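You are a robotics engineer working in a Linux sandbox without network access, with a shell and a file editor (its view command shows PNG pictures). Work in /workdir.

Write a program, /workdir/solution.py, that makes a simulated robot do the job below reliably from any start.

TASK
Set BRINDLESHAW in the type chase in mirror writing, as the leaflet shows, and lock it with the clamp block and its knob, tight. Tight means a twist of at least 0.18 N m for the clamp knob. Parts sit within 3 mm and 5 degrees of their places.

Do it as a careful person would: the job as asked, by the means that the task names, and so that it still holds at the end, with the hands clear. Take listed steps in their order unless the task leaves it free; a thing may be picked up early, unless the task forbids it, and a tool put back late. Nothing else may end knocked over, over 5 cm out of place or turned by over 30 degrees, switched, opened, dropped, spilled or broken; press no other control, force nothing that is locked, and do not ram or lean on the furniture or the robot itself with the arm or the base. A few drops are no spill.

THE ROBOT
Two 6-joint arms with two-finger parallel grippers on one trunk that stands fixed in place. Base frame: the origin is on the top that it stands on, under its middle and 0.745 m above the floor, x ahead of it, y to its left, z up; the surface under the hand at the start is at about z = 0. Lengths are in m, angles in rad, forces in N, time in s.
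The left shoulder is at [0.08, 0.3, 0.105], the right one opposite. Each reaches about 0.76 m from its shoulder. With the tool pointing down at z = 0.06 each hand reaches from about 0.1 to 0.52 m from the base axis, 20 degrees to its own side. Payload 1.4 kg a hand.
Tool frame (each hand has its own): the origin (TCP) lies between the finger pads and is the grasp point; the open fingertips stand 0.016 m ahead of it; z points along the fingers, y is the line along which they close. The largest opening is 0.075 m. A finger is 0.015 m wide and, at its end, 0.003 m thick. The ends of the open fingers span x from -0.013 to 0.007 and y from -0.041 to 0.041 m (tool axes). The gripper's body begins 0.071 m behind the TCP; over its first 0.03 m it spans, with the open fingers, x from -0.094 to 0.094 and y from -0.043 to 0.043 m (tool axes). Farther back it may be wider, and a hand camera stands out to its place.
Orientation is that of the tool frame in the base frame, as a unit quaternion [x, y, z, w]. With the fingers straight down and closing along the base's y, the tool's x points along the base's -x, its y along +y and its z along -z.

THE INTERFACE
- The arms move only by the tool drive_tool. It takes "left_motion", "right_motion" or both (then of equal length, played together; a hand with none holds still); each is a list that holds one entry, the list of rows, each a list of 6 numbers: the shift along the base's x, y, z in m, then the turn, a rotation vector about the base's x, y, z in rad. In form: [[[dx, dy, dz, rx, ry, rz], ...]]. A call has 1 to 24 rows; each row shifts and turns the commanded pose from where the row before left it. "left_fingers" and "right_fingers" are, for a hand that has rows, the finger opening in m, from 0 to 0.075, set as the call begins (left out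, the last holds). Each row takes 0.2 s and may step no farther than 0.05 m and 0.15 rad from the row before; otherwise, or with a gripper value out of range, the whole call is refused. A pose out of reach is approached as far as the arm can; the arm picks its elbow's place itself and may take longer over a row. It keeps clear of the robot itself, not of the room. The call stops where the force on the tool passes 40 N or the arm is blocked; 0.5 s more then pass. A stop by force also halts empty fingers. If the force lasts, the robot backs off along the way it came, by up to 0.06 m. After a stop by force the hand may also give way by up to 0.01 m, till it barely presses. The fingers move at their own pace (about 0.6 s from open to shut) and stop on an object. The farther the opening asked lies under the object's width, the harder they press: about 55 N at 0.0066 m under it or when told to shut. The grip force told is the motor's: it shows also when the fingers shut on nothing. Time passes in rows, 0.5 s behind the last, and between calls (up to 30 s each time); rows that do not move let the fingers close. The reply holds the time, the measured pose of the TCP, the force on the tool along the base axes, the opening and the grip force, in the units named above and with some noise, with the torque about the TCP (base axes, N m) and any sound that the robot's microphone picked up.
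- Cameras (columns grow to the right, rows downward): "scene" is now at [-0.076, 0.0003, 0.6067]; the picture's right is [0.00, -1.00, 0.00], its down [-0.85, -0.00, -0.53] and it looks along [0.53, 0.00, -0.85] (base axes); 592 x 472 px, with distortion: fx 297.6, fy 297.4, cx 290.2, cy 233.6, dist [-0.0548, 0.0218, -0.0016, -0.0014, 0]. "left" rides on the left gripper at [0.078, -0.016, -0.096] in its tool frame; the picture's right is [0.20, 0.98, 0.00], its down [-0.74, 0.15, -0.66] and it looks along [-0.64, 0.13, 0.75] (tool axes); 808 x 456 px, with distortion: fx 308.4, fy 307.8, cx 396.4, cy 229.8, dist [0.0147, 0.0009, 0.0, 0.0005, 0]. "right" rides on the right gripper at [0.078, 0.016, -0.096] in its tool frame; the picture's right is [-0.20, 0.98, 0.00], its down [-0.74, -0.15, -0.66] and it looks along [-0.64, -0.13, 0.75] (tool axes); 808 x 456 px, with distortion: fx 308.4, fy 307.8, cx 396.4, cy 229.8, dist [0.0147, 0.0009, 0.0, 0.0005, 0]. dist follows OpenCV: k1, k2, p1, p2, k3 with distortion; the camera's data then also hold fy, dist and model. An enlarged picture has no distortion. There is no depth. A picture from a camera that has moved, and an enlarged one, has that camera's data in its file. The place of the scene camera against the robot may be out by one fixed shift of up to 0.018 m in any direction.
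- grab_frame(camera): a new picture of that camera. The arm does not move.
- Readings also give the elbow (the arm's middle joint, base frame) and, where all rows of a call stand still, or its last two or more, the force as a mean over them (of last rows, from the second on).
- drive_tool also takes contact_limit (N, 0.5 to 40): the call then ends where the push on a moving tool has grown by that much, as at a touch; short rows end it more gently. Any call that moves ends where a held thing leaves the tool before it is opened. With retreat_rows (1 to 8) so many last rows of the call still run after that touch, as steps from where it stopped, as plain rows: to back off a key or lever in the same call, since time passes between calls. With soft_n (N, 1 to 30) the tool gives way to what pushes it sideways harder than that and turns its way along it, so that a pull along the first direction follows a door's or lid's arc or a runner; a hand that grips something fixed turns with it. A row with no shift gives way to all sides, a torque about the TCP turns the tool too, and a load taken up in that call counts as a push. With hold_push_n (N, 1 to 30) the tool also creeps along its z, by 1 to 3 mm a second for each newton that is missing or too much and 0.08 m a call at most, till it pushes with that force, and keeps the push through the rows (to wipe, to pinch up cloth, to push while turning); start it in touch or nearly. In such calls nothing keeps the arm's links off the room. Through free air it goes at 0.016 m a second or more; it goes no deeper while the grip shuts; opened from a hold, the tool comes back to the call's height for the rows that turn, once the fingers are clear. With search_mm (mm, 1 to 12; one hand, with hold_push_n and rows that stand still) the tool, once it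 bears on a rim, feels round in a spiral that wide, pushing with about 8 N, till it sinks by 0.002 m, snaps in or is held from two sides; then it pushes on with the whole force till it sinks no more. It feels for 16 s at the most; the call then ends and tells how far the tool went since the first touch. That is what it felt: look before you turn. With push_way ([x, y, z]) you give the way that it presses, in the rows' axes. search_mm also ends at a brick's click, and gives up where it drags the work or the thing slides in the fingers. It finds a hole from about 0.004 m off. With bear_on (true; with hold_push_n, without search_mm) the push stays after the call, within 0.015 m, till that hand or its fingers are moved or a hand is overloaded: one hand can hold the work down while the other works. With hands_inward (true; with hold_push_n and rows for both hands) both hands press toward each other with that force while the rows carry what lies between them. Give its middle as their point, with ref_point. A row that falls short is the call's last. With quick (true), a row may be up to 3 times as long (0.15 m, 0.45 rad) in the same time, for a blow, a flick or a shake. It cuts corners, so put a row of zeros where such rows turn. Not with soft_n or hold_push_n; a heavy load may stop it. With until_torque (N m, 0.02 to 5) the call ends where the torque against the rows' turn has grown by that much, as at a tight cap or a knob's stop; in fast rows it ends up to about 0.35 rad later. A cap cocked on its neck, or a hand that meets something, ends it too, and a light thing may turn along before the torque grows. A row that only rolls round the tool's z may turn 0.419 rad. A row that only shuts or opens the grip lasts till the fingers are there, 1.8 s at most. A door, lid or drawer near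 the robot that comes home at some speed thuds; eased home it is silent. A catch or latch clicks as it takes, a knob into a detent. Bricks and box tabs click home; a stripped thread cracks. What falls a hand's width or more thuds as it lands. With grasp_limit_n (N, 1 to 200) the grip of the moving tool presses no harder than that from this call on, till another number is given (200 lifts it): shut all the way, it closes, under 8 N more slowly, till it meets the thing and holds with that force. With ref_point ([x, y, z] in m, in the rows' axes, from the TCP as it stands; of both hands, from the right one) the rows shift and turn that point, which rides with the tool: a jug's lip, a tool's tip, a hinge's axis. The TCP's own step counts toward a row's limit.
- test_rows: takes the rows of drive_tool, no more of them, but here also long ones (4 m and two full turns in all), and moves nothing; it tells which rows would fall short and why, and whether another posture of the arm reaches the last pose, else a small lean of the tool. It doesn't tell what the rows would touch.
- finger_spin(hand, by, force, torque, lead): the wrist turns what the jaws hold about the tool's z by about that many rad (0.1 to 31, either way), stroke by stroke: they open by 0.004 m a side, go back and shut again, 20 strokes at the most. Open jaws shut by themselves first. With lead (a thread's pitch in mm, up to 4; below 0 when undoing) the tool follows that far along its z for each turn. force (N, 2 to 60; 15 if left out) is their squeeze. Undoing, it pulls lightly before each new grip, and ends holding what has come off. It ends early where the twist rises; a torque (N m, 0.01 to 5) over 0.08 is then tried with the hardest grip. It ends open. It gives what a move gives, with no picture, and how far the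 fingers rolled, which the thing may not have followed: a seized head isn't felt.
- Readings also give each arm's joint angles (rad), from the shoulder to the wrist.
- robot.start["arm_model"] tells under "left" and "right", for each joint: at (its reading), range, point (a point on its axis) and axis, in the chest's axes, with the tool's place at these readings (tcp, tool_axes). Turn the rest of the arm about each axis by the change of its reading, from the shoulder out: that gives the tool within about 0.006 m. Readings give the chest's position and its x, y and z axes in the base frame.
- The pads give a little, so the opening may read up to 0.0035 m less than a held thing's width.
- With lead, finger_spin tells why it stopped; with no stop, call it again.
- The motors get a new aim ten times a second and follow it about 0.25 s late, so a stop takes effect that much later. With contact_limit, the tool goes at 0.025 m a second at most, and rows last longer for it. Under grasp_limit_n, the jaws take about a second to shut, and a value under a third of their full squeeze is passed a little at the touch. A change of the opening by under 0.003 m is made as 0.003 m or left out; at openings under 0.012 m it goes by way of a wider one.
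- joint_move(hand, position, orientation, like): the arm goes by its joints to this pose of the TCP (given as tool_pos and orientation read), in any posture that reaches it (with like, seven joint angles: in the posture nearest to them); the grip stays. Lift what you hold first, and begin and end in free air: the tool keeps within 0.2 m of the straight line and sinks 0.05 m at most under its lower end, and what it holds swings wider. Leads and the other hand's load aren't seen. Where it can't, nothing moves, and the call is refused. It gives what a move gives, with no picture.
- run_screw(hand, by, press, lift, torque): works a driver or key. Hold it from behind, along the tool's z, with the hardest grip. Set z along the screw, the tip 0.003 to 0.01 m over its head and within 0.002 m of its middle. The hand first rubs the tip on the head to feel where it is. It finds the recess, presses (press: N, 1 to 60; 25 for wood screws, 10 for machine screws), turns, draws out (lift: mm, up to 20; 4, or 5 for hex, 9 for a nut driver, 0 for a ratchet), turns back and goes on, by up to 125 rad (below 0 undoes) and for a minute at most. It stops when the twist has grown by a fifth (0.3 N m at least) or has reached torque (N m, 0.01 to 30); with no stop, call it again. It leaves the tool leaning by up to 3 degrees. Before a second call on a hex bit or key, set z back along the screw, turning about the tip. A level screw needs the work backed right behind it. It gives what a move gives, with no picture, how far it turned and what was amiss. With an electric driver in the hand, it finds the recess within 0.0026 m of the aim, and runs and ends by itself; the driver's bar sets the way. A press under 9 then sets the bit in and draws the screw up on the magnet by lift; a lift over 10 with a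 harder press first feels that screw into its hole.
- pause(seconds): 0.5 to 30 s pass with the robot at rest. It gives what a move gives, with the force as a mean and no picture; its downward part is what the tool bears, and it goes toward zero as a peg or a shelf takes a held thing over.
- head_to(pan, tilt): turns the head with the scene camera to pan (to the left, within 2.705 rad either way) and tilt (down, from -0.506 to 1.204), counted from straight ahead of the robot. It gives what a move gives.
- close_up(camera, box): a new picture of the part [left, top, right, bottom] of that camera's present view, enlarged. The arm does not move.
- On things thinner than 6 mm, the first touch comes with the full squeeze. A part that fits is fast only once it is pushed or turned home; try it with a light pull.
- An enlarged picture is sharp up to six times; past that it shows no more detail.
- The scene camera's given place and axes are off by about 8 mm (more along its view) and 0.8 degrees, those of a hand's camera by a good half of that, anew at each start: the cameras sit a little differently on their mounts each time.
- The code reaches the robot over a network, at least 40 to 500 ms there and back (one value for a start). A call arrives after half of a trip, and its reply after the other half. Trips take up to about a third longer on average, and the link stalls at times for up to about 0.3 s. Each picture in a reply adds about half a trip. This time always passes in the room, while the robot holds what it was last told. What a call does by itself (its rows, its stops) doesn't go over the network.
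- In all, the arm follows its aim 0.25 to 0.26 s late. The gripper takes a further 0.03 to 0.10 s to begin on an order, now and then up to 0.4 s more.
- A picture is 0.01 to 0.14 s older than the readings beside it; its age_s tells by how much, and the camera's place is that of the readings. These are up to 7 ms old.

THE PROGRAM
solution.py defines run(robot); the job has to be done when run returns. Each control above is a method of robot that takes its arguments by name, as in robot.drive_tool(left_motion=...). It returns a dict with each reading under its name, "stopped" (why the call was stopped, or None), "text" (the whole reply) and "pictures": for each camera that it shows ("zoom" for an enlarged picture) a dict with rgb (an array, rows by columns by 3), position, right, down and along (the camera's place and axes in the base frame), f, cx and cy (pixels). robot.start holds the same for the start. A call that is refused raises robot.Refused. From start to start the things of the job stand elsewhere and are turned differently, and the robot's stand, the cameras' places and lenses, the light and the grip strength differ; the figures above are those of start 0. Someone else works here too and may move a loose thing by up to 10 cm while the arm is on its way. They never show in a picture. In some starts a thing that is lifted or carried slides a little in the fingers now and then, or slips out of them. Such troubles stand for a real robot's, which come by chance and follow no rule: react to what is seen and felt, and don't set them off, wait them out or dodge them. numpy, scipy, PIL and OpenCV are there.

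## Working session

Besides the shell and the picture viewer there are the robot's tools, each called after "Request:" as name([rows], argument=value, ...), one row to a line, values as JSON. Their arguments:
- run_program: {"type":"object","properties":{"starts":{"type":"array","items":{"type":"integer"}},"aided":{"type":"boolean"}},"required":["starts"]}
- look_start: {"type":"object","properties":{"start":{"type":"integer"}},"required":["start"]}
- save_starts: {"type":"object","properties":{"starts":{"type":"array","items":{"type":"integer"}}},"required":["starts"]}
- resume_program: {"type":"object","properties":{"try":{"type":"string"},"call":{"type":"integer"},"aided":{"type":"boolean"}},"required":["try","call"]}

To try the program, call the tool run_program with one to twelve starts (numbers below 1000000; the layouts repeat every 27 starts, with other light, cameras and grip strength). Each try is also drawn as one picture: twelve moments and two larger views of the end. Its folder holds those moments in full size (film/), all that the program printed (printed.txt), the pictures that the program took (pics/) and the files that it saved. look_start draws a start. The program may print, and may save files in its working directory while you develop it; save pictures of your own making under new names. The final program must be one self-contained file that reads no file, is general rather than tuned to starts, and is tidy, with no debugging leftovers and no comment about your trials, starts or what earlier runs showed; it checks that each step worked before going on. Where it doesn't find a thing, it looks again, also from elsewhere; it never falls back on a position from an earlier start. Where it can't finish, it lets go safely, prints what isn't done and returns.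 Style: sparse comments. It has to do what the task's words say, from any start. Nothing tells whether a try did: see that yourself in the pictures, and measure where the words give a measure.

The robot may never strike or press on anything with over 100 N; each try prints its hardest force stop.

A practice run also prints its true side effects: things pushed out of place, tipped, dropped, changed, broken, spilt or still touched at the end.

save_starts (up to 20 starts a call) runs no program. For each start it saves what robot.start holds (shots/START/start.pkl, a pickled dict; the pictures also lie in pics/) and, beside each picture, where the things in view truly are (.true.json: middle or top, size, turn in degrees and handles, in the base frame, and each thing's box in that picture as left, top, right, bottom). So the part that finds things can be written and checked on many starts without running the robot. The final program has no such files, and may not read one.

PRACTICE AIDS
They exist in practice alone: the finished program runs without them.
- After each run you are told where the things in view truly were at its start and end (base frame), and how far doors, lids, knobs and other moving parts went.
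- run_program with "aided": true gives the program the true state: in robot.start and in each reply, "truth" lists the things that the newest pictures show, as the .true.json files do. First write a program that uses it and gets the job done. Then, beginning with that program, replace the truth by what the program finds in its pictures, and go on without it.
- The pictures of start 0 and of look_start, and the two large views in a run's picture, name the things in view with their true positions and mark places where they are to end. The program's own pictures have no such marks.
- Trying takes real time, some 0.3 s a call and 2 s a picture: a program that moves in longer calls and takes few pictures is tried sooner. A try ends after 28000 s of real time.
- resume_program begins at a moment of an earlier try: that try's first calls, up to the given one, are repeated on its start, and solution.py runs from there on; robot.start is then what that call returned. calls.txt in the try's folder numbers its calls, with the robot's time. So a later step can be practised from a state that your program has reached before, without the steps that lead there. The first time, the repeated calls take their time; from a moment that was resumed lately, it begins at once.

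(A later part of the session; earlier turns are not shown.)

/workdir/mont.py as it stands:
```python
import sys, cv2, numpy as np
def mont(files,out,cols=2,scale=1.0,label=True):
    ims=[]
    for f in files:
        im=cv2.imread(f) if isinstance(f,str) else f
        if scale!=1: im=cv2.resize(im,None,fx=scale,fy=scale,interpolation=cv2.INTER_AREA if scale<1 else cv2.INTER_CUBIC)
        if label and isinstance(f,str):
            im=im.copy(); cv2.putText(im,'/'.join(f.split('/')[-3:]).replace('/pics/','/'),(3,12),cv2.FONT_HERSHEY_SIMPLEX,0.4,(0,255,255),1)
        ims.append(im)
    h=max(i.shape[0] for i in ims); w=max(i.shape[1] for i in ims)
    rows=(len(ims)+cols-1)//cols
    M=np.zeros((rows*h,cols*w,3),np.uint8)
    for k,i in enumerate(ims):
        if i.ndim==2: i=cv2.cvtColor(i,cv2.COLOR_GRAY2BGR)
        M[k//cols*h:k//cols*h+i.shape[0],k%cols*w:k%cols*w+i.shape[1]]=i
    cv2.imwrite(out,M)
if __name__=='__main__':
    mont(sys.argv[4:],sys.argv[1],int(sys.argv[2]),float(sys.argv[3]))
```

View /workdir/runs/033_start23/film.png

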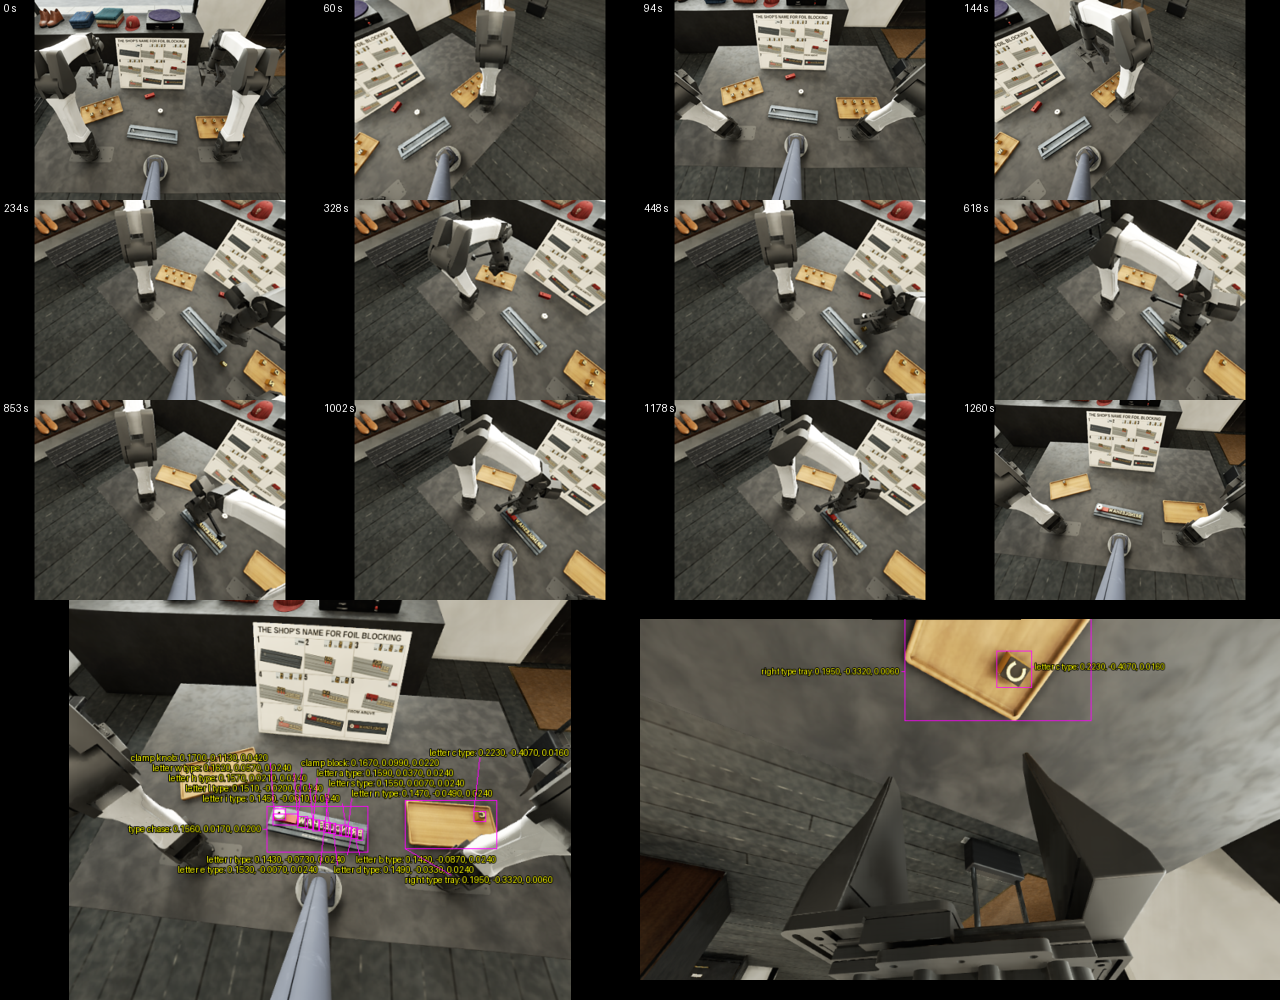

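```bash
cd /workdir && sed -n '/^362 /,/^385 /p' runs/033_start23/notes.txt | cut -c1-200; ls runs/033_start23/fit_03[67]* runs/033_start23/fit_038*; cat src/sight.py
```

```text
362 follow chase 0.78 0.7 671 [-0.5  1.4 -0.2  0.1  0.1 -0.4]
362    truth chase [ 2.5 10.8  0.3 -1.3] 
362 follow I 0.89 0.86 52 [ 0.7 -0.1  1.0 -0.3  0.1  0.1]
362    truth I [ 2.5  8.8  0.6 -1.0] 
362 misjudged 0.3
362 SET I [-0.2 -0.4 -0.1  0.2  0.1  0.4]
362 relay N right 3.95 [-0.0 -3.1  0.6] 0.08 [240.0 -60.0]
362 route right 0 22 0.016
365 verify right D 0.86 0.83 112 [ 1.5  0.2 -1.3 -0.2 -0.7 -8.3]
365 verify right N 0.89 0.88 122 [ 1.5 -0.3 -0.9 -0.4 -0.5 -1.0]
365    truth D [ 4.7  0.2 -0.1 -1.4] 
365    truth N [ 3.0 -0.7 -0.1 -1.3] 
366 settle [-1.0  0.5 -0.6] [ 0.5 -5.8 -0.3 -0.1  2.4 -0.4]
367 settle [-1.4 -0.1  0.4] [ 4.2  1.5 -0.9 -2.9  0.4  8.0]
368 follow N 0.86 0.85 111 [ 0.1 -1.4 -0.6 -0.8 -0.4  0.1]
368    truth N [ 2.9 -0.5 -0.2 -1.2] 
369 at grasp [-1.0 -0.9 -0.4  0.1 -0.1 -0.2] [ 1.1 -2.8 -2.0  0.2  3.0  4.5]
370 gripped 0.02 52.4
372 held N 1 0.2 71 [-0.3  0.1  0.3  0.3  1.5 -0.4]
372 held N 3 0.21 77 [ 0.6  0.0 -0.7 -0.2  1.2  0.2]
372 held N 6 0.21 79 [ 2.5 -0.2 -2.5  0.3 -0.1  0.0]
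372 TROUBLE Trouble('N is not seen in the hand')
373 route right 3 49 0.022
378 held N 1 0.25 73 [ 0.7  0.4  0.4 -0.4  1.3  0.6]
378 held N 3 0.23 73 [ 1.2  0.1 -0.7 -0.5  3.2  0.4]
378 held N 6 0.23 72 [ 1.1  0.2 -0.7 -0.6  3.3  0.4]
384 verify right N 0.73 0.8 117 [-0.1 -0.3  0.7  0.0 -0.6  0.7]
384    truth N [-8.8 -0.5  0.1 -1.3] 
384 direct N right 0.0 [3.1 0.0 0.0]
384 route right 0 41 0.025
387 verify right N 0.73 0.78 117 [ 0.0 -0.5  0.6  0.1  0.5  0.2]
387    truth N [-8.7  0.1  0.1 -1.6] 
388 settle [0.3 1.1 1.4] [-1.7 -0.8  6.5 -5.0  1.0 -3.7]
389 settle [ 1.1 -0.0  0.9] [ 1.9  1.2  2.3  0.5 -0.4  6.1]
390 follow N 0.71 0.72 115 [ 0.9  0.6 -0.4  0.4  0.5  0.1]
390    truth N [-8.0 -0.3  0.1 -1.6] 
391 settle [-0.1 -0.1  0.2] [ 1.1 -1.1  1.5 -2.8  1.8 -2.1]
392 follow N 0.72 0.72 115 [-0.1 -0.0  0.2  0.3  0.4  0.0]
392    truth N [-7.9 -0.5  0.1 -1.5] 
393 at grasp [-1.4 -0.0  0.2  0.2 -0.2  0.1] [ 1.5 -3.0  1.1 -2.0  3.7  4.6]
394 gripped 0.02 52.1
396 held N 1 0.77 75 [ 0.0 -0.2  0.2 -0.5  0.4  0.3]
396 grip low, front 11.4 2.7
396 route right 0 21 0.025
399 follow chase 0.85 0.81 337 [-2.2 -2.6  0.9 -0.3  0.4  0.2]
399    truth chase [ 0.6 10.8  0.3 -1.4] 
400 held N 1 0.79 78 [-0.6  0.2 -1.0  0.0 -0.4  0.2]
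400 grip low, front 12.4 2.1
401 settle [-1.9 -0.3 -2.0] [-7.2 -1.5 -7.4  5.3 -5.3 -8.0]
402 settle [0.3 0.1 1.4] [ 1.1  5.4 -0.2 -0.1  0.0  1.4]
404 held N 1 0.83 74 [ 0.2 -0.1  0.3 -0.2  0.1 -0.1]
404 follow chase 0.83 0.85 279 [-0.8  0.2  0.3 -0.1  0.3 -0.1]
404    truth chase [ 0.5 10.8  0.3 -1.4] 
404 IN CHASE [-5.5  0.0 16.6] [0.0 0.0 0.4]
405 slide 5.1 1.0 [ 0.5 -1.0] [-0.6 -1.8  1.1]
406 slide -0.6 1.8 [-0.9 -0.4] [-0.2 -1.5 -1.8]
409 held N 1 0.75 49 [-1.3  0.5 -1.2  0.3  1.0  0.0]
409 follow chase 0.81 0.75 242 [-0.0 -0.8  0.1 -0.1  0.1 -0.0]
409    truth chase [ 0.6 10.8  0.3 -1.4] 
409 IN CHASE [-1.5  0.0 -1.7] [ 0.7 -0.8 -1.3]
409 slide 1.3 1.8 [ 0.0 -1.7] [ 0.7 -0.8 -1.3]
410 slide 0.4 2.6 [ 1.0 -0.0] [-0.8 -2.0 -1.2]
413 held N 1 0.78 59 [-0.5  0.1 -0.3  0.1  0.8  0.0]
413 follow chase 0.81 0.77 243 [ 0.1  1.3  0.1 -0.1  0.1 -0.2]
413    truth chase [ 0.6 10.9  0.3 -1.4] 
413 IN CHASE [-1.9  0.2 -0.3] [-0.8 -0.5 -1.8]
413 slide 1.6 2.6 [ 0.2 -0.3] [-0.8 -0.5 -1.8]
414 slide 0.9 3.4 [-0.1  0.3] [ 0.7 -2.4 -0.8]
417 held N 1 0.78 59 [-0.2  0.1 -0.2  0.0  0.2  0.0]
417 follow chase 0.82 0.78 243 [-0.1 -0.1  0.2 -0.2  0.1 -0.1]
417    truth chase [ 0.6 10.9  0.3 -1.4] 
417 IN CHASE [-2.0  0.3 -0.1] [-1.6 -1.0 -0.8]
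417 slide 1.8 3.4 [ 0.3 -0.1] [-1.6 -1.0 -0.8]
418 slide 1.0 4.2 [0.3 0.1] [ 0.3  1.0 -1.1]
421 held N 1 0.77 59 [-0.2  0.1 -0.2  0.0  0.2 -0.0]
421 follow chase 0.82 0.78 244 [-0.2  0.1  0.2 -0.1  0.1 -0.0]
421    truth chase [ 0.6 10.9  0.3 -1.4] 
421 IN CHASE [-2.2  0.4 -0.2] [ 0.2 -0.7 -1.5]
421 slide 2.0 4.2 [ 0.4 -0.2] [ 0.2 -0.7 -1.5]
422 slide 1.0 5.0 [ 0.4 -0.0] [-0.2  0.3 -0.8]
425 held N 1 0.78 59 [-0.2  0.1 -0.2  0.0  0.1 -0.0]
425 follow chase 0.82 0.75 246 [-0.1 -0.1  0.2 -0.1  0.1 -0.0]
425    truth chase [ 0.6 10.9  0.3 -1.4] 
425 IN CHASE [-2.6  0.5 -0.4] [-0.7 -0.3  0.0]
425 slide 2.3 5.0 [ 0.5 -0.4] [-0.7 -0.3  0.0]
426 slide 0.6 5.8 [-0.1 -0.4] [ 0.6  4.0 -0.4]
429 held N 1 0.77 59 [-0.1  0.0 -0.1  0.0  0.1  0.0]
429 follow chase 0.82 0.79 244 [-0.4 -0.4  0.3 -0.1  0.1  0.0]
429    truth chase [ 0.6 10.8  0.3 -1.4] 
429 IN CHASE [-2.2  0.4 -0.7] [ 0.3  0.2 -0.6]
429 slide 2.0 5.8 [ 0.4 -0.7] [ 0.3  0.2 -0.6]
436 follow chase 0.78 0.75 645 [-0.9  0.0  0.2  0.1  0.1  0.0]
436    truth chase [ 0.6 10.8  0.3 -1.4] 
436 follow N 0.91 0.91 90 [ 2.6 -0.8  0.6  0.0  0.6 -0.1]
436    truth N [ 1.3  8.8  0.5 -1.3] 
436 misjudged 1.0
436 SET N [ 0.8 -0.2 -0.0  0.4  0.2  0.1]
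436 direct D right 0.0 [3.1 0.0 0.0]
436 route right 0 17 0.025
438 verify right D 0.87 0.86 112 [-1.7  0.4 -1.6 -0.6  0.1 -1.5]
438 verify right I 0.17 0.19 84 [-0.6  0.2  0.5 -0.0 -0.0 -1.5]
438 verify right L 0.2 0.24 83 [ 0.5  0.1 -0.6 -0.0 -0.2 -1.6]
438 verify right L 0.13 0.17 102 [-0.2 -0.2  0.4  0.0 -0.1  0.7]
438 verify right I 0.2 0.24 98 [-0.6 -1.2 -0.2 -0.1 -0.3 -2.5]
438    truth D [ 4.4  0.7 -0.2 -1.4] 
439 settle [0.2 0.5 0.5] [-5.4 -8.0  7.1 -5.6 -3.2 -3.9]
440 follow D 0.83 0.8 112 [-0.9 -0.6  0.1 -0.4  0.1  0.2]
440    truth D [ 4.3  0.6 -0.1 -1.4] 
441 at grasp [-0.5  0.2  0.3 -0.0 -0.0 -0.3] [-1.9 -4.2  1.0 -2.1  1.2  1.5]
442 gripped 0.02 52.1
444 held D 1 0.84 84 [-0.3  0.1 -1.3 -0.0  0.4  1.0]
444 grip low, front 12.6 1.7
444 route right 0 17 0.025
447 follow chase 0.83 0.64 323 [-1.9 -0.3  0.9  0.1  0.4  0.0]
447    truth chase [ 0.5 11.0  0.3 -1.4] 
448 held D 1 0.83 84 [ 0.1  0.0  0.1 -0.0 -0.0  0.2]
448 grip low, front 12.5 1.7
449 settle [ 0.8  0.4 -0.5] [ 2.7 -1.9  0.2  1.9  1.4  4.7]
450 settle [-0.6  0.3 -0.2] [-1.5  3.6 -4.7  5.4 -0.6 -6.4]
452 held D 1 0.85 82 [ 0.0 -0.1  0.1 -0.1  0.0  0.1]
452 follow chase 0.84 0.82 241 [-1.2 -0.2  0.1  0.1  0.3  0.0]
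452    truth chase [ 0.5 11.0  0.3 -1.4] 
452 IN CHASE [-5.3 -0.5 14.9] [ 0.8 -0.3  0.2]
453 slide 4.7 1.0 [-0.2  1.9] [-0.2 -1.0  0.8]
454 slide 0.6 1.8 [-0.3 -0.6] [1.5 2.6 0.2]
457 held D 1 0.79 55 [ 0.1  0.0  0.6  0.2  1.0 -0.0]
457 follow chase 0.83 0.81 218 [ 0.5  0.2  0.1 -0.1 -0.0 -0.0]
457    truth chase [ 0.5 11.0  0.3 -1.4] 
457 IN CHASE [-2.1 -0.3 -0.2] [-0.8 -0.5 -0.2]
457 slide 1.1 1.8 [-0.3 -0.2] [-0.8 -0.5 -0.2]
463 follow chase 0.78 0.65 570 [ 0.1  0.8  0.2  0.1  0.1 -0.1]
463    truth chase [ 0.5 11.0  0.3 -1.4] 
463 follow D 0.93 0.91 74 [ 0.6  0.1  1.0 -0.0  0.4 -0.3]
463    truth D [ 1.0  9.9  0.6 -1.4] 
463 misjudged 0.6
463 SET D [-1.8 -0.3  0.1  0.4  0.1  0.0]
463 direct L right 0.0 [3.1 0.0 0.0]
463 route right 0 22 0.025
465 verify right L 0.89 0.89 97 [-1.6 -0.2 -2.3 -0.6 -0.6 -1.7]
465 verify right I 0.16 0.2 96 [-0.2  0.0  0.2 -0.1 -0.2 -2.0]
465 verify right L 0.11 0.13 103 [-0.6 -1.0  0.0  0.0 -0.1 -0.1]
465 verify right I 0.19 0.24 98 [-0.6 -0.5 -0.1 -0.1 -0.1 -1.8]
465 verify right L 0.11 0.16 104 [-0.6  0.3 -0.3  0.0  0.1 -2.9]
465    truth L [ 4.4 -0.2 -0.2 -1.6] 
466 settle [-1.1 -1.0 -0.0] [ 7.6  6.4 -2.7 -2.1  0.8  8.0]
467 settle [-0.3  0.1 -0.3] [-4.1  1.6 -2.6  2.5 -3.4 -6.2]
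468 follow L 0.9 0.93 97 [-1.0 -0.4 -0.6 -0.5 -0.2  0.4]
468    truth L [ 4.2  0.1 -0.2 -1.5] 
469 at grasp [-0.5  0.5  1.0 -0.1  0.1 -0.3] [-0.5 -1.3 -1.9  0.2  0.6  1.5]
470 gripped 0.0198 52.9
472 held L 1 0.92 70 [-1.0  0.2 -1.0  0.2  0.4  0.0]
472 grip low, front 11.6 0.9
472 route right 0 21 0.025
475 follow chase 0.82 0.41 321 [ 1.4 -0.7  0.8 -0.0  0.4  0.1]
475 SIDES ONLY 0.88
475    truth chase [ 0.1 11.3  0.2 -1.4] 
476 held L 1 0.92 70 [ 0.3  0.0  0.5  0.1  0.2 -0.0]
476 grip low, front 11.1 1.2
477 settle [ 0.0 -0.1 -0.1] [-0.2  0.9 -2.0  1.0  1.2  8.0]
479 held L 1 0.91 59 [-0.1 -0.0 -0.3 -0.1 -0.2  0.0]
479 follow chase 0.85 0.0 219 [-1.1  0.4  0.4  0.2  0.3  0.0]
479 SIDES ONLY 0.85
479    truth chase [ 0.0 11.3  0.2 -1.4] 
479 IN CHASE [-5.3 -0.3 14.4] [-0.7 -0.4  0.5]
480 slide 5.3 1.0 [0.6 1.2] [0.1 0.1 1.0]
481 slide 1.1 1.8 [ 0.5 -0.1] [0.6 2.5 0.1]
484 held L 1 0.85 35 [-0.1 -0.0 -0.3 -0.2 -0.2  0.0]
484 follow chase 0.84 0.0 195 [-0.8  1.3  0.5  0.0  0.3 -0.2]
484 SIDES ONLY 0.84
484    truth chase [ 0.0 11.3  0.2 -1.4] 
484 IN CHASE [-0.9 -0.2 -0.9] [ 0.2  0.2 -0.3]
484 slide 0.4 1.8 [-0.2 -0.9] [ 0.2  0.2 -0.3]
490 follow chase 0.78 0.64 549 [ 1.0 -0.2  0.4  0.0 -0.0 -0.1]
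490    truth chase [ 0.0 11.3  0.2 -1.4] 
490 follow L 0.91 0.9 54 [ 0.7 -0.4  0.5 -0.4  0.2  0.2]
490    truth L [ 0.4 10.4  0.5 -1.2] 
490 misjudged 0.3
490 SET L [-0.8 -0.3 -0.0  0.2 -0.1  0.2]
490 direct E left 0.61 [0.0 2.8 0.0]
490 route right 0 31 0.025
492 route left 0 24 0.025
495 verify left T 0.85 0.83 99 [ 4.0 -0.2 -2.8 -0.9  0.6 -0.7]
495 verify left E 0.87 0.82 100 [ 1.3 -0.2 -1.5 -0.3  0.6 -0.1]
495 verify left A 0.81 0.81 111 [ 1.3 -1.8 -1.4 -0.2  0.6 -0.7]
495 verify left I 0.21 0.21 92 [-0.4  1.1 -0.5 -0.1 -0.0  1.4]
495 verify left L 0.2 0.25 102 [-0.1 -0.5  0.9 -0.1 -0.0 -8.0]
495 verify left T 0.23 0.24 84 [ 0.7 -0.4  0.2  0.0  0.1 -2.3]
495 verify left I 0.22 0.23 77 [-1.1 -0.0  1.0 -0.1  0.0 -0.4]
495    truth T [ 8.1 14.3 -0.1 -1.0] 
495 MOVED 1923 E
495    truth E [ 8.1 13.2 -0.0 -0.5] 
495    truth A [ 6.8 13.8  0.1 -1.1] 
495 TROUBLE Trouble('E lies elsewhere')
497 direct E left 0.91 [0.0 2.8 0.0]
497 route left 0 2 0.025
499 verify left T 0.84 0.85 107 [ 2.4  0.3 -1.5 -0.4 -0.3 -0.6]
499 verify left E 0.8 0.77 107 [-0.5 -0.6  0.2 -0.7  0.2 -0.6]
499 verify left A 0.87 0.89 105 [ 1.2  0.3 -0.8 -0.3 -0.2  0.0]
499    truth T [ 8.3 14.3 -0.3 -1.0] 
499    truth E [ 7.0 14.7  0.2 -0.9] 
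499    truth A [ 6.8 13.9 -0.0 -0.9] 
500 settle [ 0.3  1.1 -0.1] [ 1.8 -1.0  1.7  2.9 -2.2  3.5]
501 settle [ 0.8 -0.9 -0.8] [-1.7 -1.6 -1.9  4.8  4.4  1.5]
502 follow E 0.84 0.81 105 [ 0.1 -0.8  0.1 -0.7 -0.2 -0.2]
502    truth E [ 6.8 15.0  0.3 -1.2] 
503 settle [ 0.9 -0.4  0.4] [-4.0 -4.2  5.9 -2.5 -1.2 -1.1]
504 settle [0.3 0.8 0.2] [-1.2 -0.2  1.5  1.3 -5.0  1.2]
505 follow E 0.85 0.8 105 [-0.1 -0.8 -0.2 -0.6 -0.1 -0.1]
505    truth E [ 6.8 15.0  0.3 -1.3] 
506 settle [-1.1 -0.5  0.6] [-2.5  5.5 -2.3 -0.1 -3.3 -8.0]
507 settle [-0.3 -0.4  0.4] [ 1.6  7.3 -5.0  4.0  3.9 -0.9]
508 follow E 0.84 0.8 105 [ 0.0 -0.5  0.2 -0.3 -0.1 -0.0]
508    truth E [ 6.8 15.0  0.3 -1.4] 
509 at grasp [ 1.0 -0.4  0.9  0.2 -0.1 -0.1] [ 0.1  0.3 -2.9  1.7  0.8  0.8]
510 gripped 0.02 52.5
512 held E 1 0.71 61 [-0.6  0.2  0.5  0.3 -1.3 -0.1]
512 grip low, front 9.7 -0.2
512 route left 0 24 0.025
516 follow chase 0.92 0.99 320 [ 4.3  1.3  2.8  0.2 -0.8  0.2]
516    truth chase [ 0.7 11.7  0.2 -1.4] 
517 held E 1 0.65 60 [ 0.4  0.2 -0.0  0.5 -0.7  0.3]
517 grip low, front 9.8 -0.0
518 settle [-0.1  0.7 -0.5] [ 0.9 -3.8  1.8 -5.9  1.0  1.1]
520 held E 1 0.76 57 [-2.0 -0.8  1.0 -1.1  1.0 -0.6]
520 follow chase 0.91 0.99 282 [ 0.8 -0.3  0.0 -0.1 -0.2 -0.1]
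520    truth chase [ 0.7 11.7  0.2 -1.5] 
520 IN CHASE [-9.4 -0.8 15.5] [-0.3 -0.3  0.7]
521 settle [-0.1  0.5 -1.1] [ 0.0  1.3 -7.0  5.7 -0.6  0.1]
523 held E 1 0.77 57 [-0.4 -0.3  0.4 -0.4 -0.3 -0.6]
523 follow chase 0.89 0.98 281 [ 0.5  0.2  0.4 -0.1 -0.2  0.2]
523    truth chase [ 0.8 11.7  0.2 -1.5] 
523 IN CHASE [-7.2 -0.7 13.9] [ 0.6 -0.3  0.4]
524 slide 7.3 1.0 [-0.5  2.2] [1.3 0.5 2.3]
525 slide 4.0 1.8 [-0.8  2.6] [0.0 3.3 1.1]
526 slide 1.9 2.6 [-1.7  2.8] [-1.1  3.9  1.1]
527 slide 1.8 3.4 [-1.2  2.8] [-0.4  1.9  0.9]
528 slide 1.4 4.2 [-1.5  3.0] [-0.8  4.2  2.4]
529 slide 1.2 5.0 [-1.4  3.0] [-1.0  3.2  2.7]
532 held E 1 0.82 39 [-0.3  0.3 -0.8  0.1  2.8  0.2]
532 follow chase 0.87 0.99 275 [ 1.4  0.3  1.0 -0.1 -0.3  0.0]
532    truth chase [ 0.8 11.7  0.2 -1.5] 
532 IN CHASE [-3.3 -0.7  1.5] [-0.1  1.6 -1.4]
532 slide 4.2 5.0 [-0.7  1.5] [-0.1  1.6 -1.4]
533 slide 1.2 5.8 [-0.2  1.7] [ 1.0 -2.0 -0.3]
536 held E 1 0.82 37 [ 0.2  0.2 -0.2  0.3  0.2  0.3]
536 follow chase 0.88 0.98 279 [ 0.6  0.6  0.4 -0.1 -0.1  0.0]
536    truth chase [ 0.8 11.8  0.2 -1.5] 
536 IN CHASE [-0.6 -0.5  1.1] [ 0.7 -1.6 -0.4]
536 slide 1.6 5.8 [-0.5  1.1] [ 0.7 -1.6 -0.4]
543 follow chase 0.88 0.75 315 [-0.7  1.5  0.5  0.0  0.0  0.0]
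543    truth chase [ 0.8 11.8  0.2 -1.5] 
543 follow E 0.92 0.87 79 [1.3 1.1 0.3 0.1 0.3 0.5]
543    truth E [ 2.2 11.1  0.5 -1.5] 
543 misjudged 0.1
543 SET E [ 0.9  0.1 -0.1  0.5  0.1  1.0]
543 direct S right 0.01 [3.1 0.0 0.0]
543 route left 0 31 0.025
545 route right 0 20 0.025
547 verify right S 0.87 0.86 111 [-1.2 -0.4 -0.9 -0.6 -0.3 -1.6]
547 verify right L 0.18 0.19 104 [ 0.5 -0.1 -0.1  0.0  0.0 -1.5]
547 verify right T 0.18 0.22 110 [-0.8  0.4  0.0  0.1 -0.0  4.6]
547 verify right I 0.16 0.19 98 [-0.3  0.7  0.7  0.1  0.1  0.9]
547 verify right L 0.12 0.15 103 [-0.2 -0.6  0.0  0.1 -0.0  1.9]
547    truth S [ 3.6  2.3 -0.3 -1.8] 
548 settle [-1.1 -0.1  0.7] [ 0.1  3.0  1.3 -5.9  1.6 -2.7]
549 settle [0.3 0.5 0.5] [-0.4 -3.4  4.5 -3.1  1.7  0.1]
550 follow S 0.86 0.84 110 [ 0.3 -0.5 -0.1 -0.3 -0.2  0.3]
550    truth S [ 3.6  2.4 -0.3 -1.8] 
551 settle [ 0.2  0.8 -0.6] [-2.5 -5.0  1.2  1.9  0.8 -2.4]
552 settle [ 0.1 -0.2  0.4] [-2.4 -4.9  4.0 -4.0 -4.1 -2.0]
553 follow S 0.86 0.84 110 [ 0.2 -0.2 -0.1 -0.3 -0.1  0.2]
553    truth S [ 3.6  2.4 -0.3 -1.7] 
554 at grasp [-0.1 -0.2  0.8  0.1 -0.0 -0.3] [-2.1 -4.1  0.8 -2.9  1.0  1.8]
555 gripped 0.02 52.7
557 held S 1 0.84 82 [-0.4  0.1 -1.0 -0.0  0.7 -0.0]
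557 grip low, front 11.8 1.1
557 route right 0 14 0.025
560 follow chase 0.81 0.54 338 [-0.0 -0.7  1.1 -0.1  0.4 -0.0]
560    truth chase [ 0.8 11.8  0.2 -1.5] 
561 held S 1 0.83 83 [ 0.0  0.1  0.1  0.1  0.1 -0.1]
561 grip low, front 11.7 1.2
562 settle [0.9 0.4 0.5] [ 0.3  3.0 -1.7  4.3 -4.7 -2.3]
563 settle [ 0.1 -0.4 -2.6] [ 1.3 -4.6 -4.8  5.1  2.0  4.4]
565 held S 1 0.83 81 [-0.1 -0.0 -0.1 -0.2  0.0 -0.0]
565 follow chase 0.82 0.59 239 [-0.1  0.8  0.2  0.1  0.2  0.0]
565    truth chase [ 0.8 11.9  0.2 -1.5] 
565 IN CHASE [-5.4 -0.6 12.1] [ 0.9  0.5 -0.3]
566 slide 5.7 1.0 [0.6 2.5] [-0.3  0.5  0.9]
567 slide 0.6 1.8 [ 0.1 -0.7] [ 0.9  3.0 -0.9]
570 held S 1 0.78 55 [0.6 0.1 0.9 0.5 0.3 0.2]
570 follow chase 0.83 0.0 194 [-1.0  0.5  0.2  0.0  0.3 -0.0]
570 SIDES ONLY 0.83
570    truth chase [ 0.8 11.9  0.2 -1.5] 
570 IN CHASE [ 0.5 -0.0 -0.1] [ 0.2  0.2 -0.8]
570 slide -0.8 1.8 [-0.0 -0.1] [ 0.2  0.2 -0.8]
576 follow chase 0.79 0.68 502 [ 0.4  0.1  0.4  0.0  0.1 -0.1]
576    truth chase [ 0.8 11.9  0.2 -1.5] 
576 follow S 0.92 0.9 50 [ 0.2 -0.1  0.6  0.2  0.2 -0.2]
576    truth S [ 0.7 11.1  0.5 -1.5] 
576 misjudged -0.0
576 SET S [ 0.3 -0.1 -0.0  0.5  0.0  0.0]
576 direct H left 0.61 [0.0 2.8 0.0]
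576 route right 0 31 0.025
578 route left 0 18 0.025
580 verify left H 0.81 0.78 113 [ 3.4  0.1 -3.2 -1.1 -0.3 -1.2]
580 verify left W 0.85 0.8 124 [ 3.0 -1.2 -2.5  0.1  0.5 -1.4]
580 verify left I 0.19 0.2 96 [-0.5  0.8 -0.3 -0.0 -0.1  3.0]
580 verify left T 0.16 0.19 110 [-0.1 -0.7  0.4  0.0  0.2 -3.2]
580 verify left L 0.25 0.25 98 [-0.2  1.5  1.1 -0.1 -0.0  4.0]
580 verify left I 0.18 0.18 89 [-1.2 -0.7 -1.0  0.0  0.0  2.3]
580    truth H [ 8.6 13.0 -0.2 -1.3] 
< truncated lines 312-780 >
...grown(solids_of(arm.holds, arm.tool @ arm.in_hand), 1.5 * MM))

    def covers(self, name):
        """The solids that may cover a thing."""
        w, solids = self.world, []
        if "chase" in w and name != "card":
            solids += [s for part, t in self.parts_in_row().items() for s in solids_of(part, t)]
            if name == "chase":
                solids += [s for part, t in w.things().items() if part != name and raised(t)
                           for s in solids_of(part, t)]
            else:
                solids += solids_of("chase", w["chase"])[1:]
                if not fallen(name):
                    solids.append((w["chase"], (-CHASE_END, -WALL_IN, 0), (CHASE_END, WALL_IN, WALL_TOP)))
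        return grown(solids, 0.5 * MM)

    def fit(self, views, name, t, cov, pivot=(0, 0, 0), sides_only=False):
        anchor = self.world["chase"] if name == "chase" and name in self.world else t
        covers = [(inv(anchor) @ frame, low, high) for frame, low, high in self.covers(name)]
        held = name in (arm.holds for arm in self.arms)
        in_chase = raised(t) and not held and not askew(t)
        for view in views * (not held):
            self.hide_held(view)

        def model(eye):
            e = letter_edges(name, eye, in_chase) if name in WIDTH else edges_of(name, eye)
            if sides_only:
                e = e[np.abs(e[:, 3]) > 0.999]
            return e[~shadowed(e[:, :3] + (eye - e[:, :3]) * 0.004, eye, covers)]
        fit = track(views, model, t, cov, pivot, 60)
        show(name, views, model, fit.pose)
        return fit

    def grounded(self, view, name, t):
        """The pose of a thing that shows at t, moved along the line of sight onto what it stands on."""
        if name in ("chase", "card"):
            return pose((*t[:2, 3], 0), (0, 0, yaw_of(t)))
        size = size_of(name)
        top = view.project(apply(t, (0, 0, size[2])))

        def on(z):
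            return pose((*view.on_level(top, z + size[2])[0, :2], z), (0, 0, yaw_of(t)))
        if "chase" in self.world:
            for z, x, along, across in CHASE_LEVELS[name != "knob":]:
                p = apply(inv(self.world["chase"]), on(z)[:3, 3])
                if abs(p[0] - x) < along and abs(p[1]) < across:
                    return on(z)
        return on(TRAY_FLOOR * (self.wood_around(view, t, max(size) / 2 + 0.01) > 0.5))

    def take_in(self, view, name, fit):
        w, camera = self.world, view.camera
        if name == "card":
            fit = fit._replace(info=np.linalg.solve(np.eye(6) + 100 * fit.info @ w.NOISE, fit.info), pull=np.zeros(6))
        if name == "knob" and name in w:
            w.value[name] = w[name] @ pose(r=(0, 0, yaw_of(inv(w[name]) @ fit.pose)))
            w.loosen(name, [0, 0, 0, 0, 0, 0.1])
        if name not in w or w.surprise(camera, name, fit) > 40:
            note("NEW" if name not in w else f"MOVED {w.surprise(camera, name, fit):.0f}", name)
            if name in w and camera in self.arms:
                w.loosen((camera.name, "offset"), 0.2 * Arm.OFFSET[1])
            w.forget(self.known_as(part_of(name)))
            w.put(name, self.grounded(view, name, fit.pose), standing(0.05, 0.3))
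            if (fallen(name) or fit.pose[2, 2] < 0.99) and w.surprise(camera, name, fit) > 40:
                note("ASKEW", name, round(w.surprise(camera, name, fit)), rotvec(fit.pose) * 57.3, fit.pose[:3, 3] * 1e3)
                if camera is self.head:
                    return
                w.put(name, fit.pose, np.repeat((0.05, 0.3), 3))
        w.observe(camera, name, fit)
        self.remember(name, w[name])
        check(camera, name, w)

    def follow(self, name, views, slack=0.0):
        """Refines a thing's pose, if the views show it about where it is believed to be, give or take slack along x."""
        w, camera = self.world, views[0].camera
        cov = 2 * w.seen_from(camera, w[name], name)[1] + np.diag([slack ** 2, 0, 0, 0, 0, 0])
        fit = self.fit(views, name, w[name], cov)
        note("follow", name, round(fit.support, 2), round(fit.ends, 2), fit.count, difference(w[name], fit.pose, np.zeros(3)) * U)
        if name == "chase" and fit.ends < 0.42:
            fit = self.fit(views, name, w[name], cov, sides_only=True)
            note("SIDES ONLY", round(fit.support, 2))
        if fit.support < 0.52 or fit.count < 24:
            return False
        self.take_in(views[0], name, fit)
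        return True

    def verify(self, name, t, views):
        """The fit of a thing that was spotted at t, or None if its edges are not there."""
        camera, t = views[0].camera, self.grounded(views[0], name, t)
        cov = self.world.seen_from(camera, t)[1]
        along, across, turn = SPOT_ERROR.get(name, (0.001, 0.001, 0.06))
        ray = apply(inv(t), camera.eye[:3, 3])
        ray = np.r_[ray / ray[2], 0, 0, 0]
        cov = np.diag([along ** 2, across ** 2, 1e-7, cov[3, 3], cov[4, 4], turn ** 2]) + cov[2, 2] * np.outer(ray, ray)
        if name == "chase" and self.row and opposed(t, self.last_seen[name]):
            t, cov = t @ HALF_TURN, cov * np.outer(*[(-1, -1, 1, -1, -1, 1)] * 2)
        fit = self.fit(views, name, t, cov)
        if name in LIGHT_MARKS and fit.support > 0.4 and not (name == "chase" and self.row):
            contrast = self.mark_contrast(views, name, fit.pose)
            note("contrast", round(float(contrast), 2))
            if abs(contrast) < 0.2:
                return None
            if contrast < 0:
                fit = self.fit(views, name, fit.pose @ HALF_TURN, np.diag(np.diag(cov)) / 4)
        note("verify", camera.name, name, round(fit.support, 2), round(fit.ends, 2), fit.count, difference(t, fit.pose, np.zeros(3)) * U)
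        return fit if fit.support > (0.55 if name in WIDTH else 0.6) and fit.ends > 0.42 and fit.count >= 24 else None

    def confirm(self, name, t, views):
        fit = self.verify(name, t, views)
        if fit:
            self.take_in(views[0], name, fit)
        return bool(fit)

    @staticmethod
    def mark_contrast(views, name, t):
        """Above zero if a part lies the way round that t has it."""
        points = np.array([apply(t, LIGHT_MARKS[name]), apply(t @ HALF_TURN, LIGHT_MARKS[name])])
        for view in views:
            rgb, seen = view.colours(points)
            if seen.all(0).sum() >= 6:
                light = np.log(rgb[:, seen.all(0), 0] + 20)
                return (light[0] - light[1]).mean()
        return 0.0

    @staticmethod
    def wood_around(view, t, radius):
        rgb, seen = view.colours(apply(t, np.column_stack([ring(0, radius, 36), np.zeros(36)]))[None])
        return ((rgb[..., 0] > 1.45 * rgb[..., 2]) & seen).sum() / max(seen.sum(), 1)

    def read_letters(self, view, middle, half, wanted):
        """Takes in the wanted letters that stand around a point and tells which these are."""
        w, eye, fits = self.world, view.eye, {}
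        found = read_type(view, TRAY_FLOOR, middle, half)
        turns = [np.exp(1j * yaw_of(t)) for score, ((letter, t), *_) in found
                 if score > 0.6 and letter not in SYMMETRIC + "C"]
        for score, readings in found:
            at = self.grounded(view, *readings[0])
            if not wanted & dict(readings).keys() or any(apart(at, t) < 0.007 for t in self.parts_in_row().values()):
                continue
            tries = []
            for letter, t in readings:
                if letter in SYMMETRIC:
                    if letter not in self.last_seen and not turns:
                        break
                    if opposed(t, self.last_seen.get(letter, pose(r=(0, 0, np.angle(sum(turns)))))):
                        t = t @ HALF_TURN
                fit = self.verify(letter, t, [view])
                if fit:
                    tries.append((fit.support, letter, fit))
            if not tries:
                continue
            _, letter, fit = max(tries)
            doubted = (letter in w and apart(w[letter], at) > 0.05
                       or any(apart(at, t) < 0.015 for other, t in w.things().items() if other != letter))
            if letter in wanted and letter not in self.row and not (doubted and score < 0.7):
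                fits.setdefault(letter, fit)
        for letter, fit in fits.items():
            self.take_in(view, letter, fit._replace(pose=view.eye @ inv(eye) @ fit.pose))
        return set(fits)

    def best_lie(self, view, starts, shift, tilt, turn):
        """(score, name, fit) for the best of some guesses (name, pose of the body's middle) at how a part lies."""
        found = []
        for name, middle in starts:
            ray = apply(inv(middle), view.eye[:3, 3])
            ray = np.r_[3 * shift * ray / np.linalg.norm(ray), 0, 0, 0]
            cov = np.diag([shift, shift, shift, tilt, tilt, turn]) ** 2 + np.outer(ray, ray)
            fit = self.fit([view], name, middle @ pose(-body_middle(name)), cov, body_middle(name))
            # The lie that is believed so far is given up only for a clearly better one.
            kept = name in self.world and (inv(self.world[name]) @ fit.pose)[0, 0] > 0.9
            found.append((fit.count * (fit.support - 0.5) + 3 * kept - 5 * (fit.pose[2, 2] < 0.99), name, fit))
        return max(found, key=lambda f: f[0])

    def box_lie(self, view, part, at):
        """The name and the pose in which a letter or the block best fits a view."""
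        found = []
        for tilts, spread in (([(0, 0)], 0.025), (ring(0, 0.45, 5), 0.15)):
            for lies in ("02", "4135"):
                rough = [(part + lies[0], pose(at, (*tilt, 0)) @ pose(r=(0, 0, k * math.pi / 6)))
                         for k in range(12) for tilt in tilts]
                _, name, fit = self.best_lie(view, rough, 3 * MM, spread, 0.18)
                fine = [(part + lie, fit.pose @ pose(body_middle(name), (0, 0, k * math.pi / 2)))
                        for lie in lies for k in range(4)]
                found.append(self.best_lie(view, fine, 0.8 * MM, 0.015, 0.03))
            _, name, fit = max(found, key=lambda f: f[0])
            if fit.support > 0.75:
                break
        t = fit.pose @ lying(name)
        if part in SYMMETRIC and opposed(t, self.last_seen[part]):
            t = t @ HALF_TURN
        name = max((part + lie for lie in "012345"), key=lambda name: (t @ inv(lying(name)))[2, 2])
        return name, t @ inv(lying(name))

    def knob_lie(self, view, at):
        """The knob may stand either way up, lie on its rim, or lean on its neck or on something else."""
        def tilted(*lies):
            return [(name, pose(at, (0, 0, k * math.pi / 6)) @ pose(r=(0, -tilt, 0)))
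                    for k in range(12) for name, tilt in lies]
        kept = pose(at, (0, 0, yaw_of(self.world["knob4"]) if "knob4" in self.world else 0))
        starts = tilted(("knob1", 0), ("knob1", KNOB_PROP)) + [("knob4", kept), ("knob5", kept)]
        found = [self.best_lie(view, starts, 3 * MM, 0.03, 0.18)]
        if found[0][2].support < 0.66:
            starts = tilted(("knob1", -0.6), ("knob4", 0.5), ("knob5", 0.4))
            found.append(self.best_lie(view, starts, 3 * MM, 0.15, 0.18))
        _, name, fit = max(found, key=lambda f: f[0])
        return name, fit.pose

    def find_fallen(self, camera, part, at):
        """Looks for a part that may lie any way up around a point, and tells the name it then goes by."""
        view, known = self.look(camera, at, 0.035 + size_of(part)[0] / 2), self.known_as(part)
        may_stand = part in WIDTH and not (known and askew(self.world[known]))
        if may_stand and part in self.read_letters(view, at, 0.02, set(WIDTH)):
            return part
        name, t = self.knob_lie(view, at) if part == "knob" else self.box_lie(view, part, at)
        name = name.rstrip("5")
        fit = self.fit([view], name, t, np.diag([0.5 * MM] * 3 + [0.01, 0.01, 0.08 if name == "knob" else 0.01]) ** 2)
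        note("FALLEN", camera.name, name, round(fit.support, 2), fit.count, t[:3, 3] * 1e3, rotvec(t) * 57.3)
        taken = any(apart(t, there) < 0.011 for other, there in self.all_things().items()
                    if other in WIDTH and other != part)
        if taken or fit.support < (0.6 if part == "knob" else 0.66) or fit.count < 40:
            return None
        self.take_in(view, name, fit)
        return name

    def scan(self, camera, wanted):
        """Looks for things all over a camera's view and tells which of them it saw."""
        view, seen = self.look(camera, card="card" not in wanted), set()
        if "card" in wanted:
            if camera is self.head and any(self.confirm("card", t, [view]) for _, t in spot_card(view)):
                seen.add("card")
            if "card" in self.world:
                view.hide(card_solids(self.world["card"]))
        for name, (spot, size) in SPOTTERS.items():
            if name in wanted - self.dropped and any(self.confirm(name, t, [self.look(camera, t[:3, 3], size), view])
                                                     for _, t in spot(view)[:2]):
                seen.add(name)
        if wanted & set(WIDTH):
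            for middle, half in spot_warm(view)[:5]:
                seen |= self.read_letters(self.look(camera, middle, half + 0.015), middle, half, wanted - seen)
        view.hide(grown([s for name, t in self.all_things().items() if name in WIDTH
                         for s in solids_of(name, t)], 3 * MM))
        for part in self.missing(wanted - {"chase", "card"}) & self.last_seen.keys():
            spot = SPOTTERS[part][0] if part in SPOTTERS else spot_brass
            if any(self.find_fallen(camera, part, apply(t, (0, 0, 0.015))) for _, t in spot(view)):
                seen.add(part)
        if "chase" in self.world and any(raised(t) for name, t in self.world.things().items() if part_of(name) in seen):
            self.follow("chase", [view])
        return seen

    def sight_held(self, arm, view, scales=(1, 3, 6)):
        """Refines where the held part sits in the hand; False if it is not seen there."""
        name, t, across, best = arm.holds, arm.tool @ arm.in_hand, abs(arm.in_hand[1, 1]) < 0.5, 0.45
        view = copy(view)
        view.hidden = finger_mask(view, arm.tool, arm.opening)
        for scale in takewhile(lambda _: best < 0.65, scales):
            spread = np.array([0.8 * MM * scale, 0.5 * MM, 0.8 * MM * scale, 0.01, 0.03 * scale, 0.01])
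            if name == "knob":
                spread[[1, 3, 5]] = spread[0], spread[4], 0.1
            elif across:
                spread = spread[[1, 0, 2, 4, 3, 5]]
            fit = self.fit([view], name, t, np.diag(spread) ** 2, (0, 0, 0.017))
            note("held", name, scale, round(fit.support, 2), fit.count, difference(t, fit.pose, np.zeros(3)) * U)
            if fit.support > best + 0.01 * (scale - 1) and fit.count >= 20:
                best, arm.in_hand = fit.support, inv(arm.tool) @ fit.pose
        return best > 0.45
```

```bash
cd /workdir && ls runs/033_start23/ | grep -E "fit_0(368|372|378|384)" ; python3 mont.py v/a.png 3 0.6 runs/033_start23/fit_0368_N_0.jpg runs/033_start23/fit_0372_N_0.jpg runs/033_start23/fit_0378_N_0.jpg
```

```text
fit_0368_N_0.jpg
fit_0372_N_0.jpg
fit_0378_N_0.jpg
fit_0384_N_0.jpg
```

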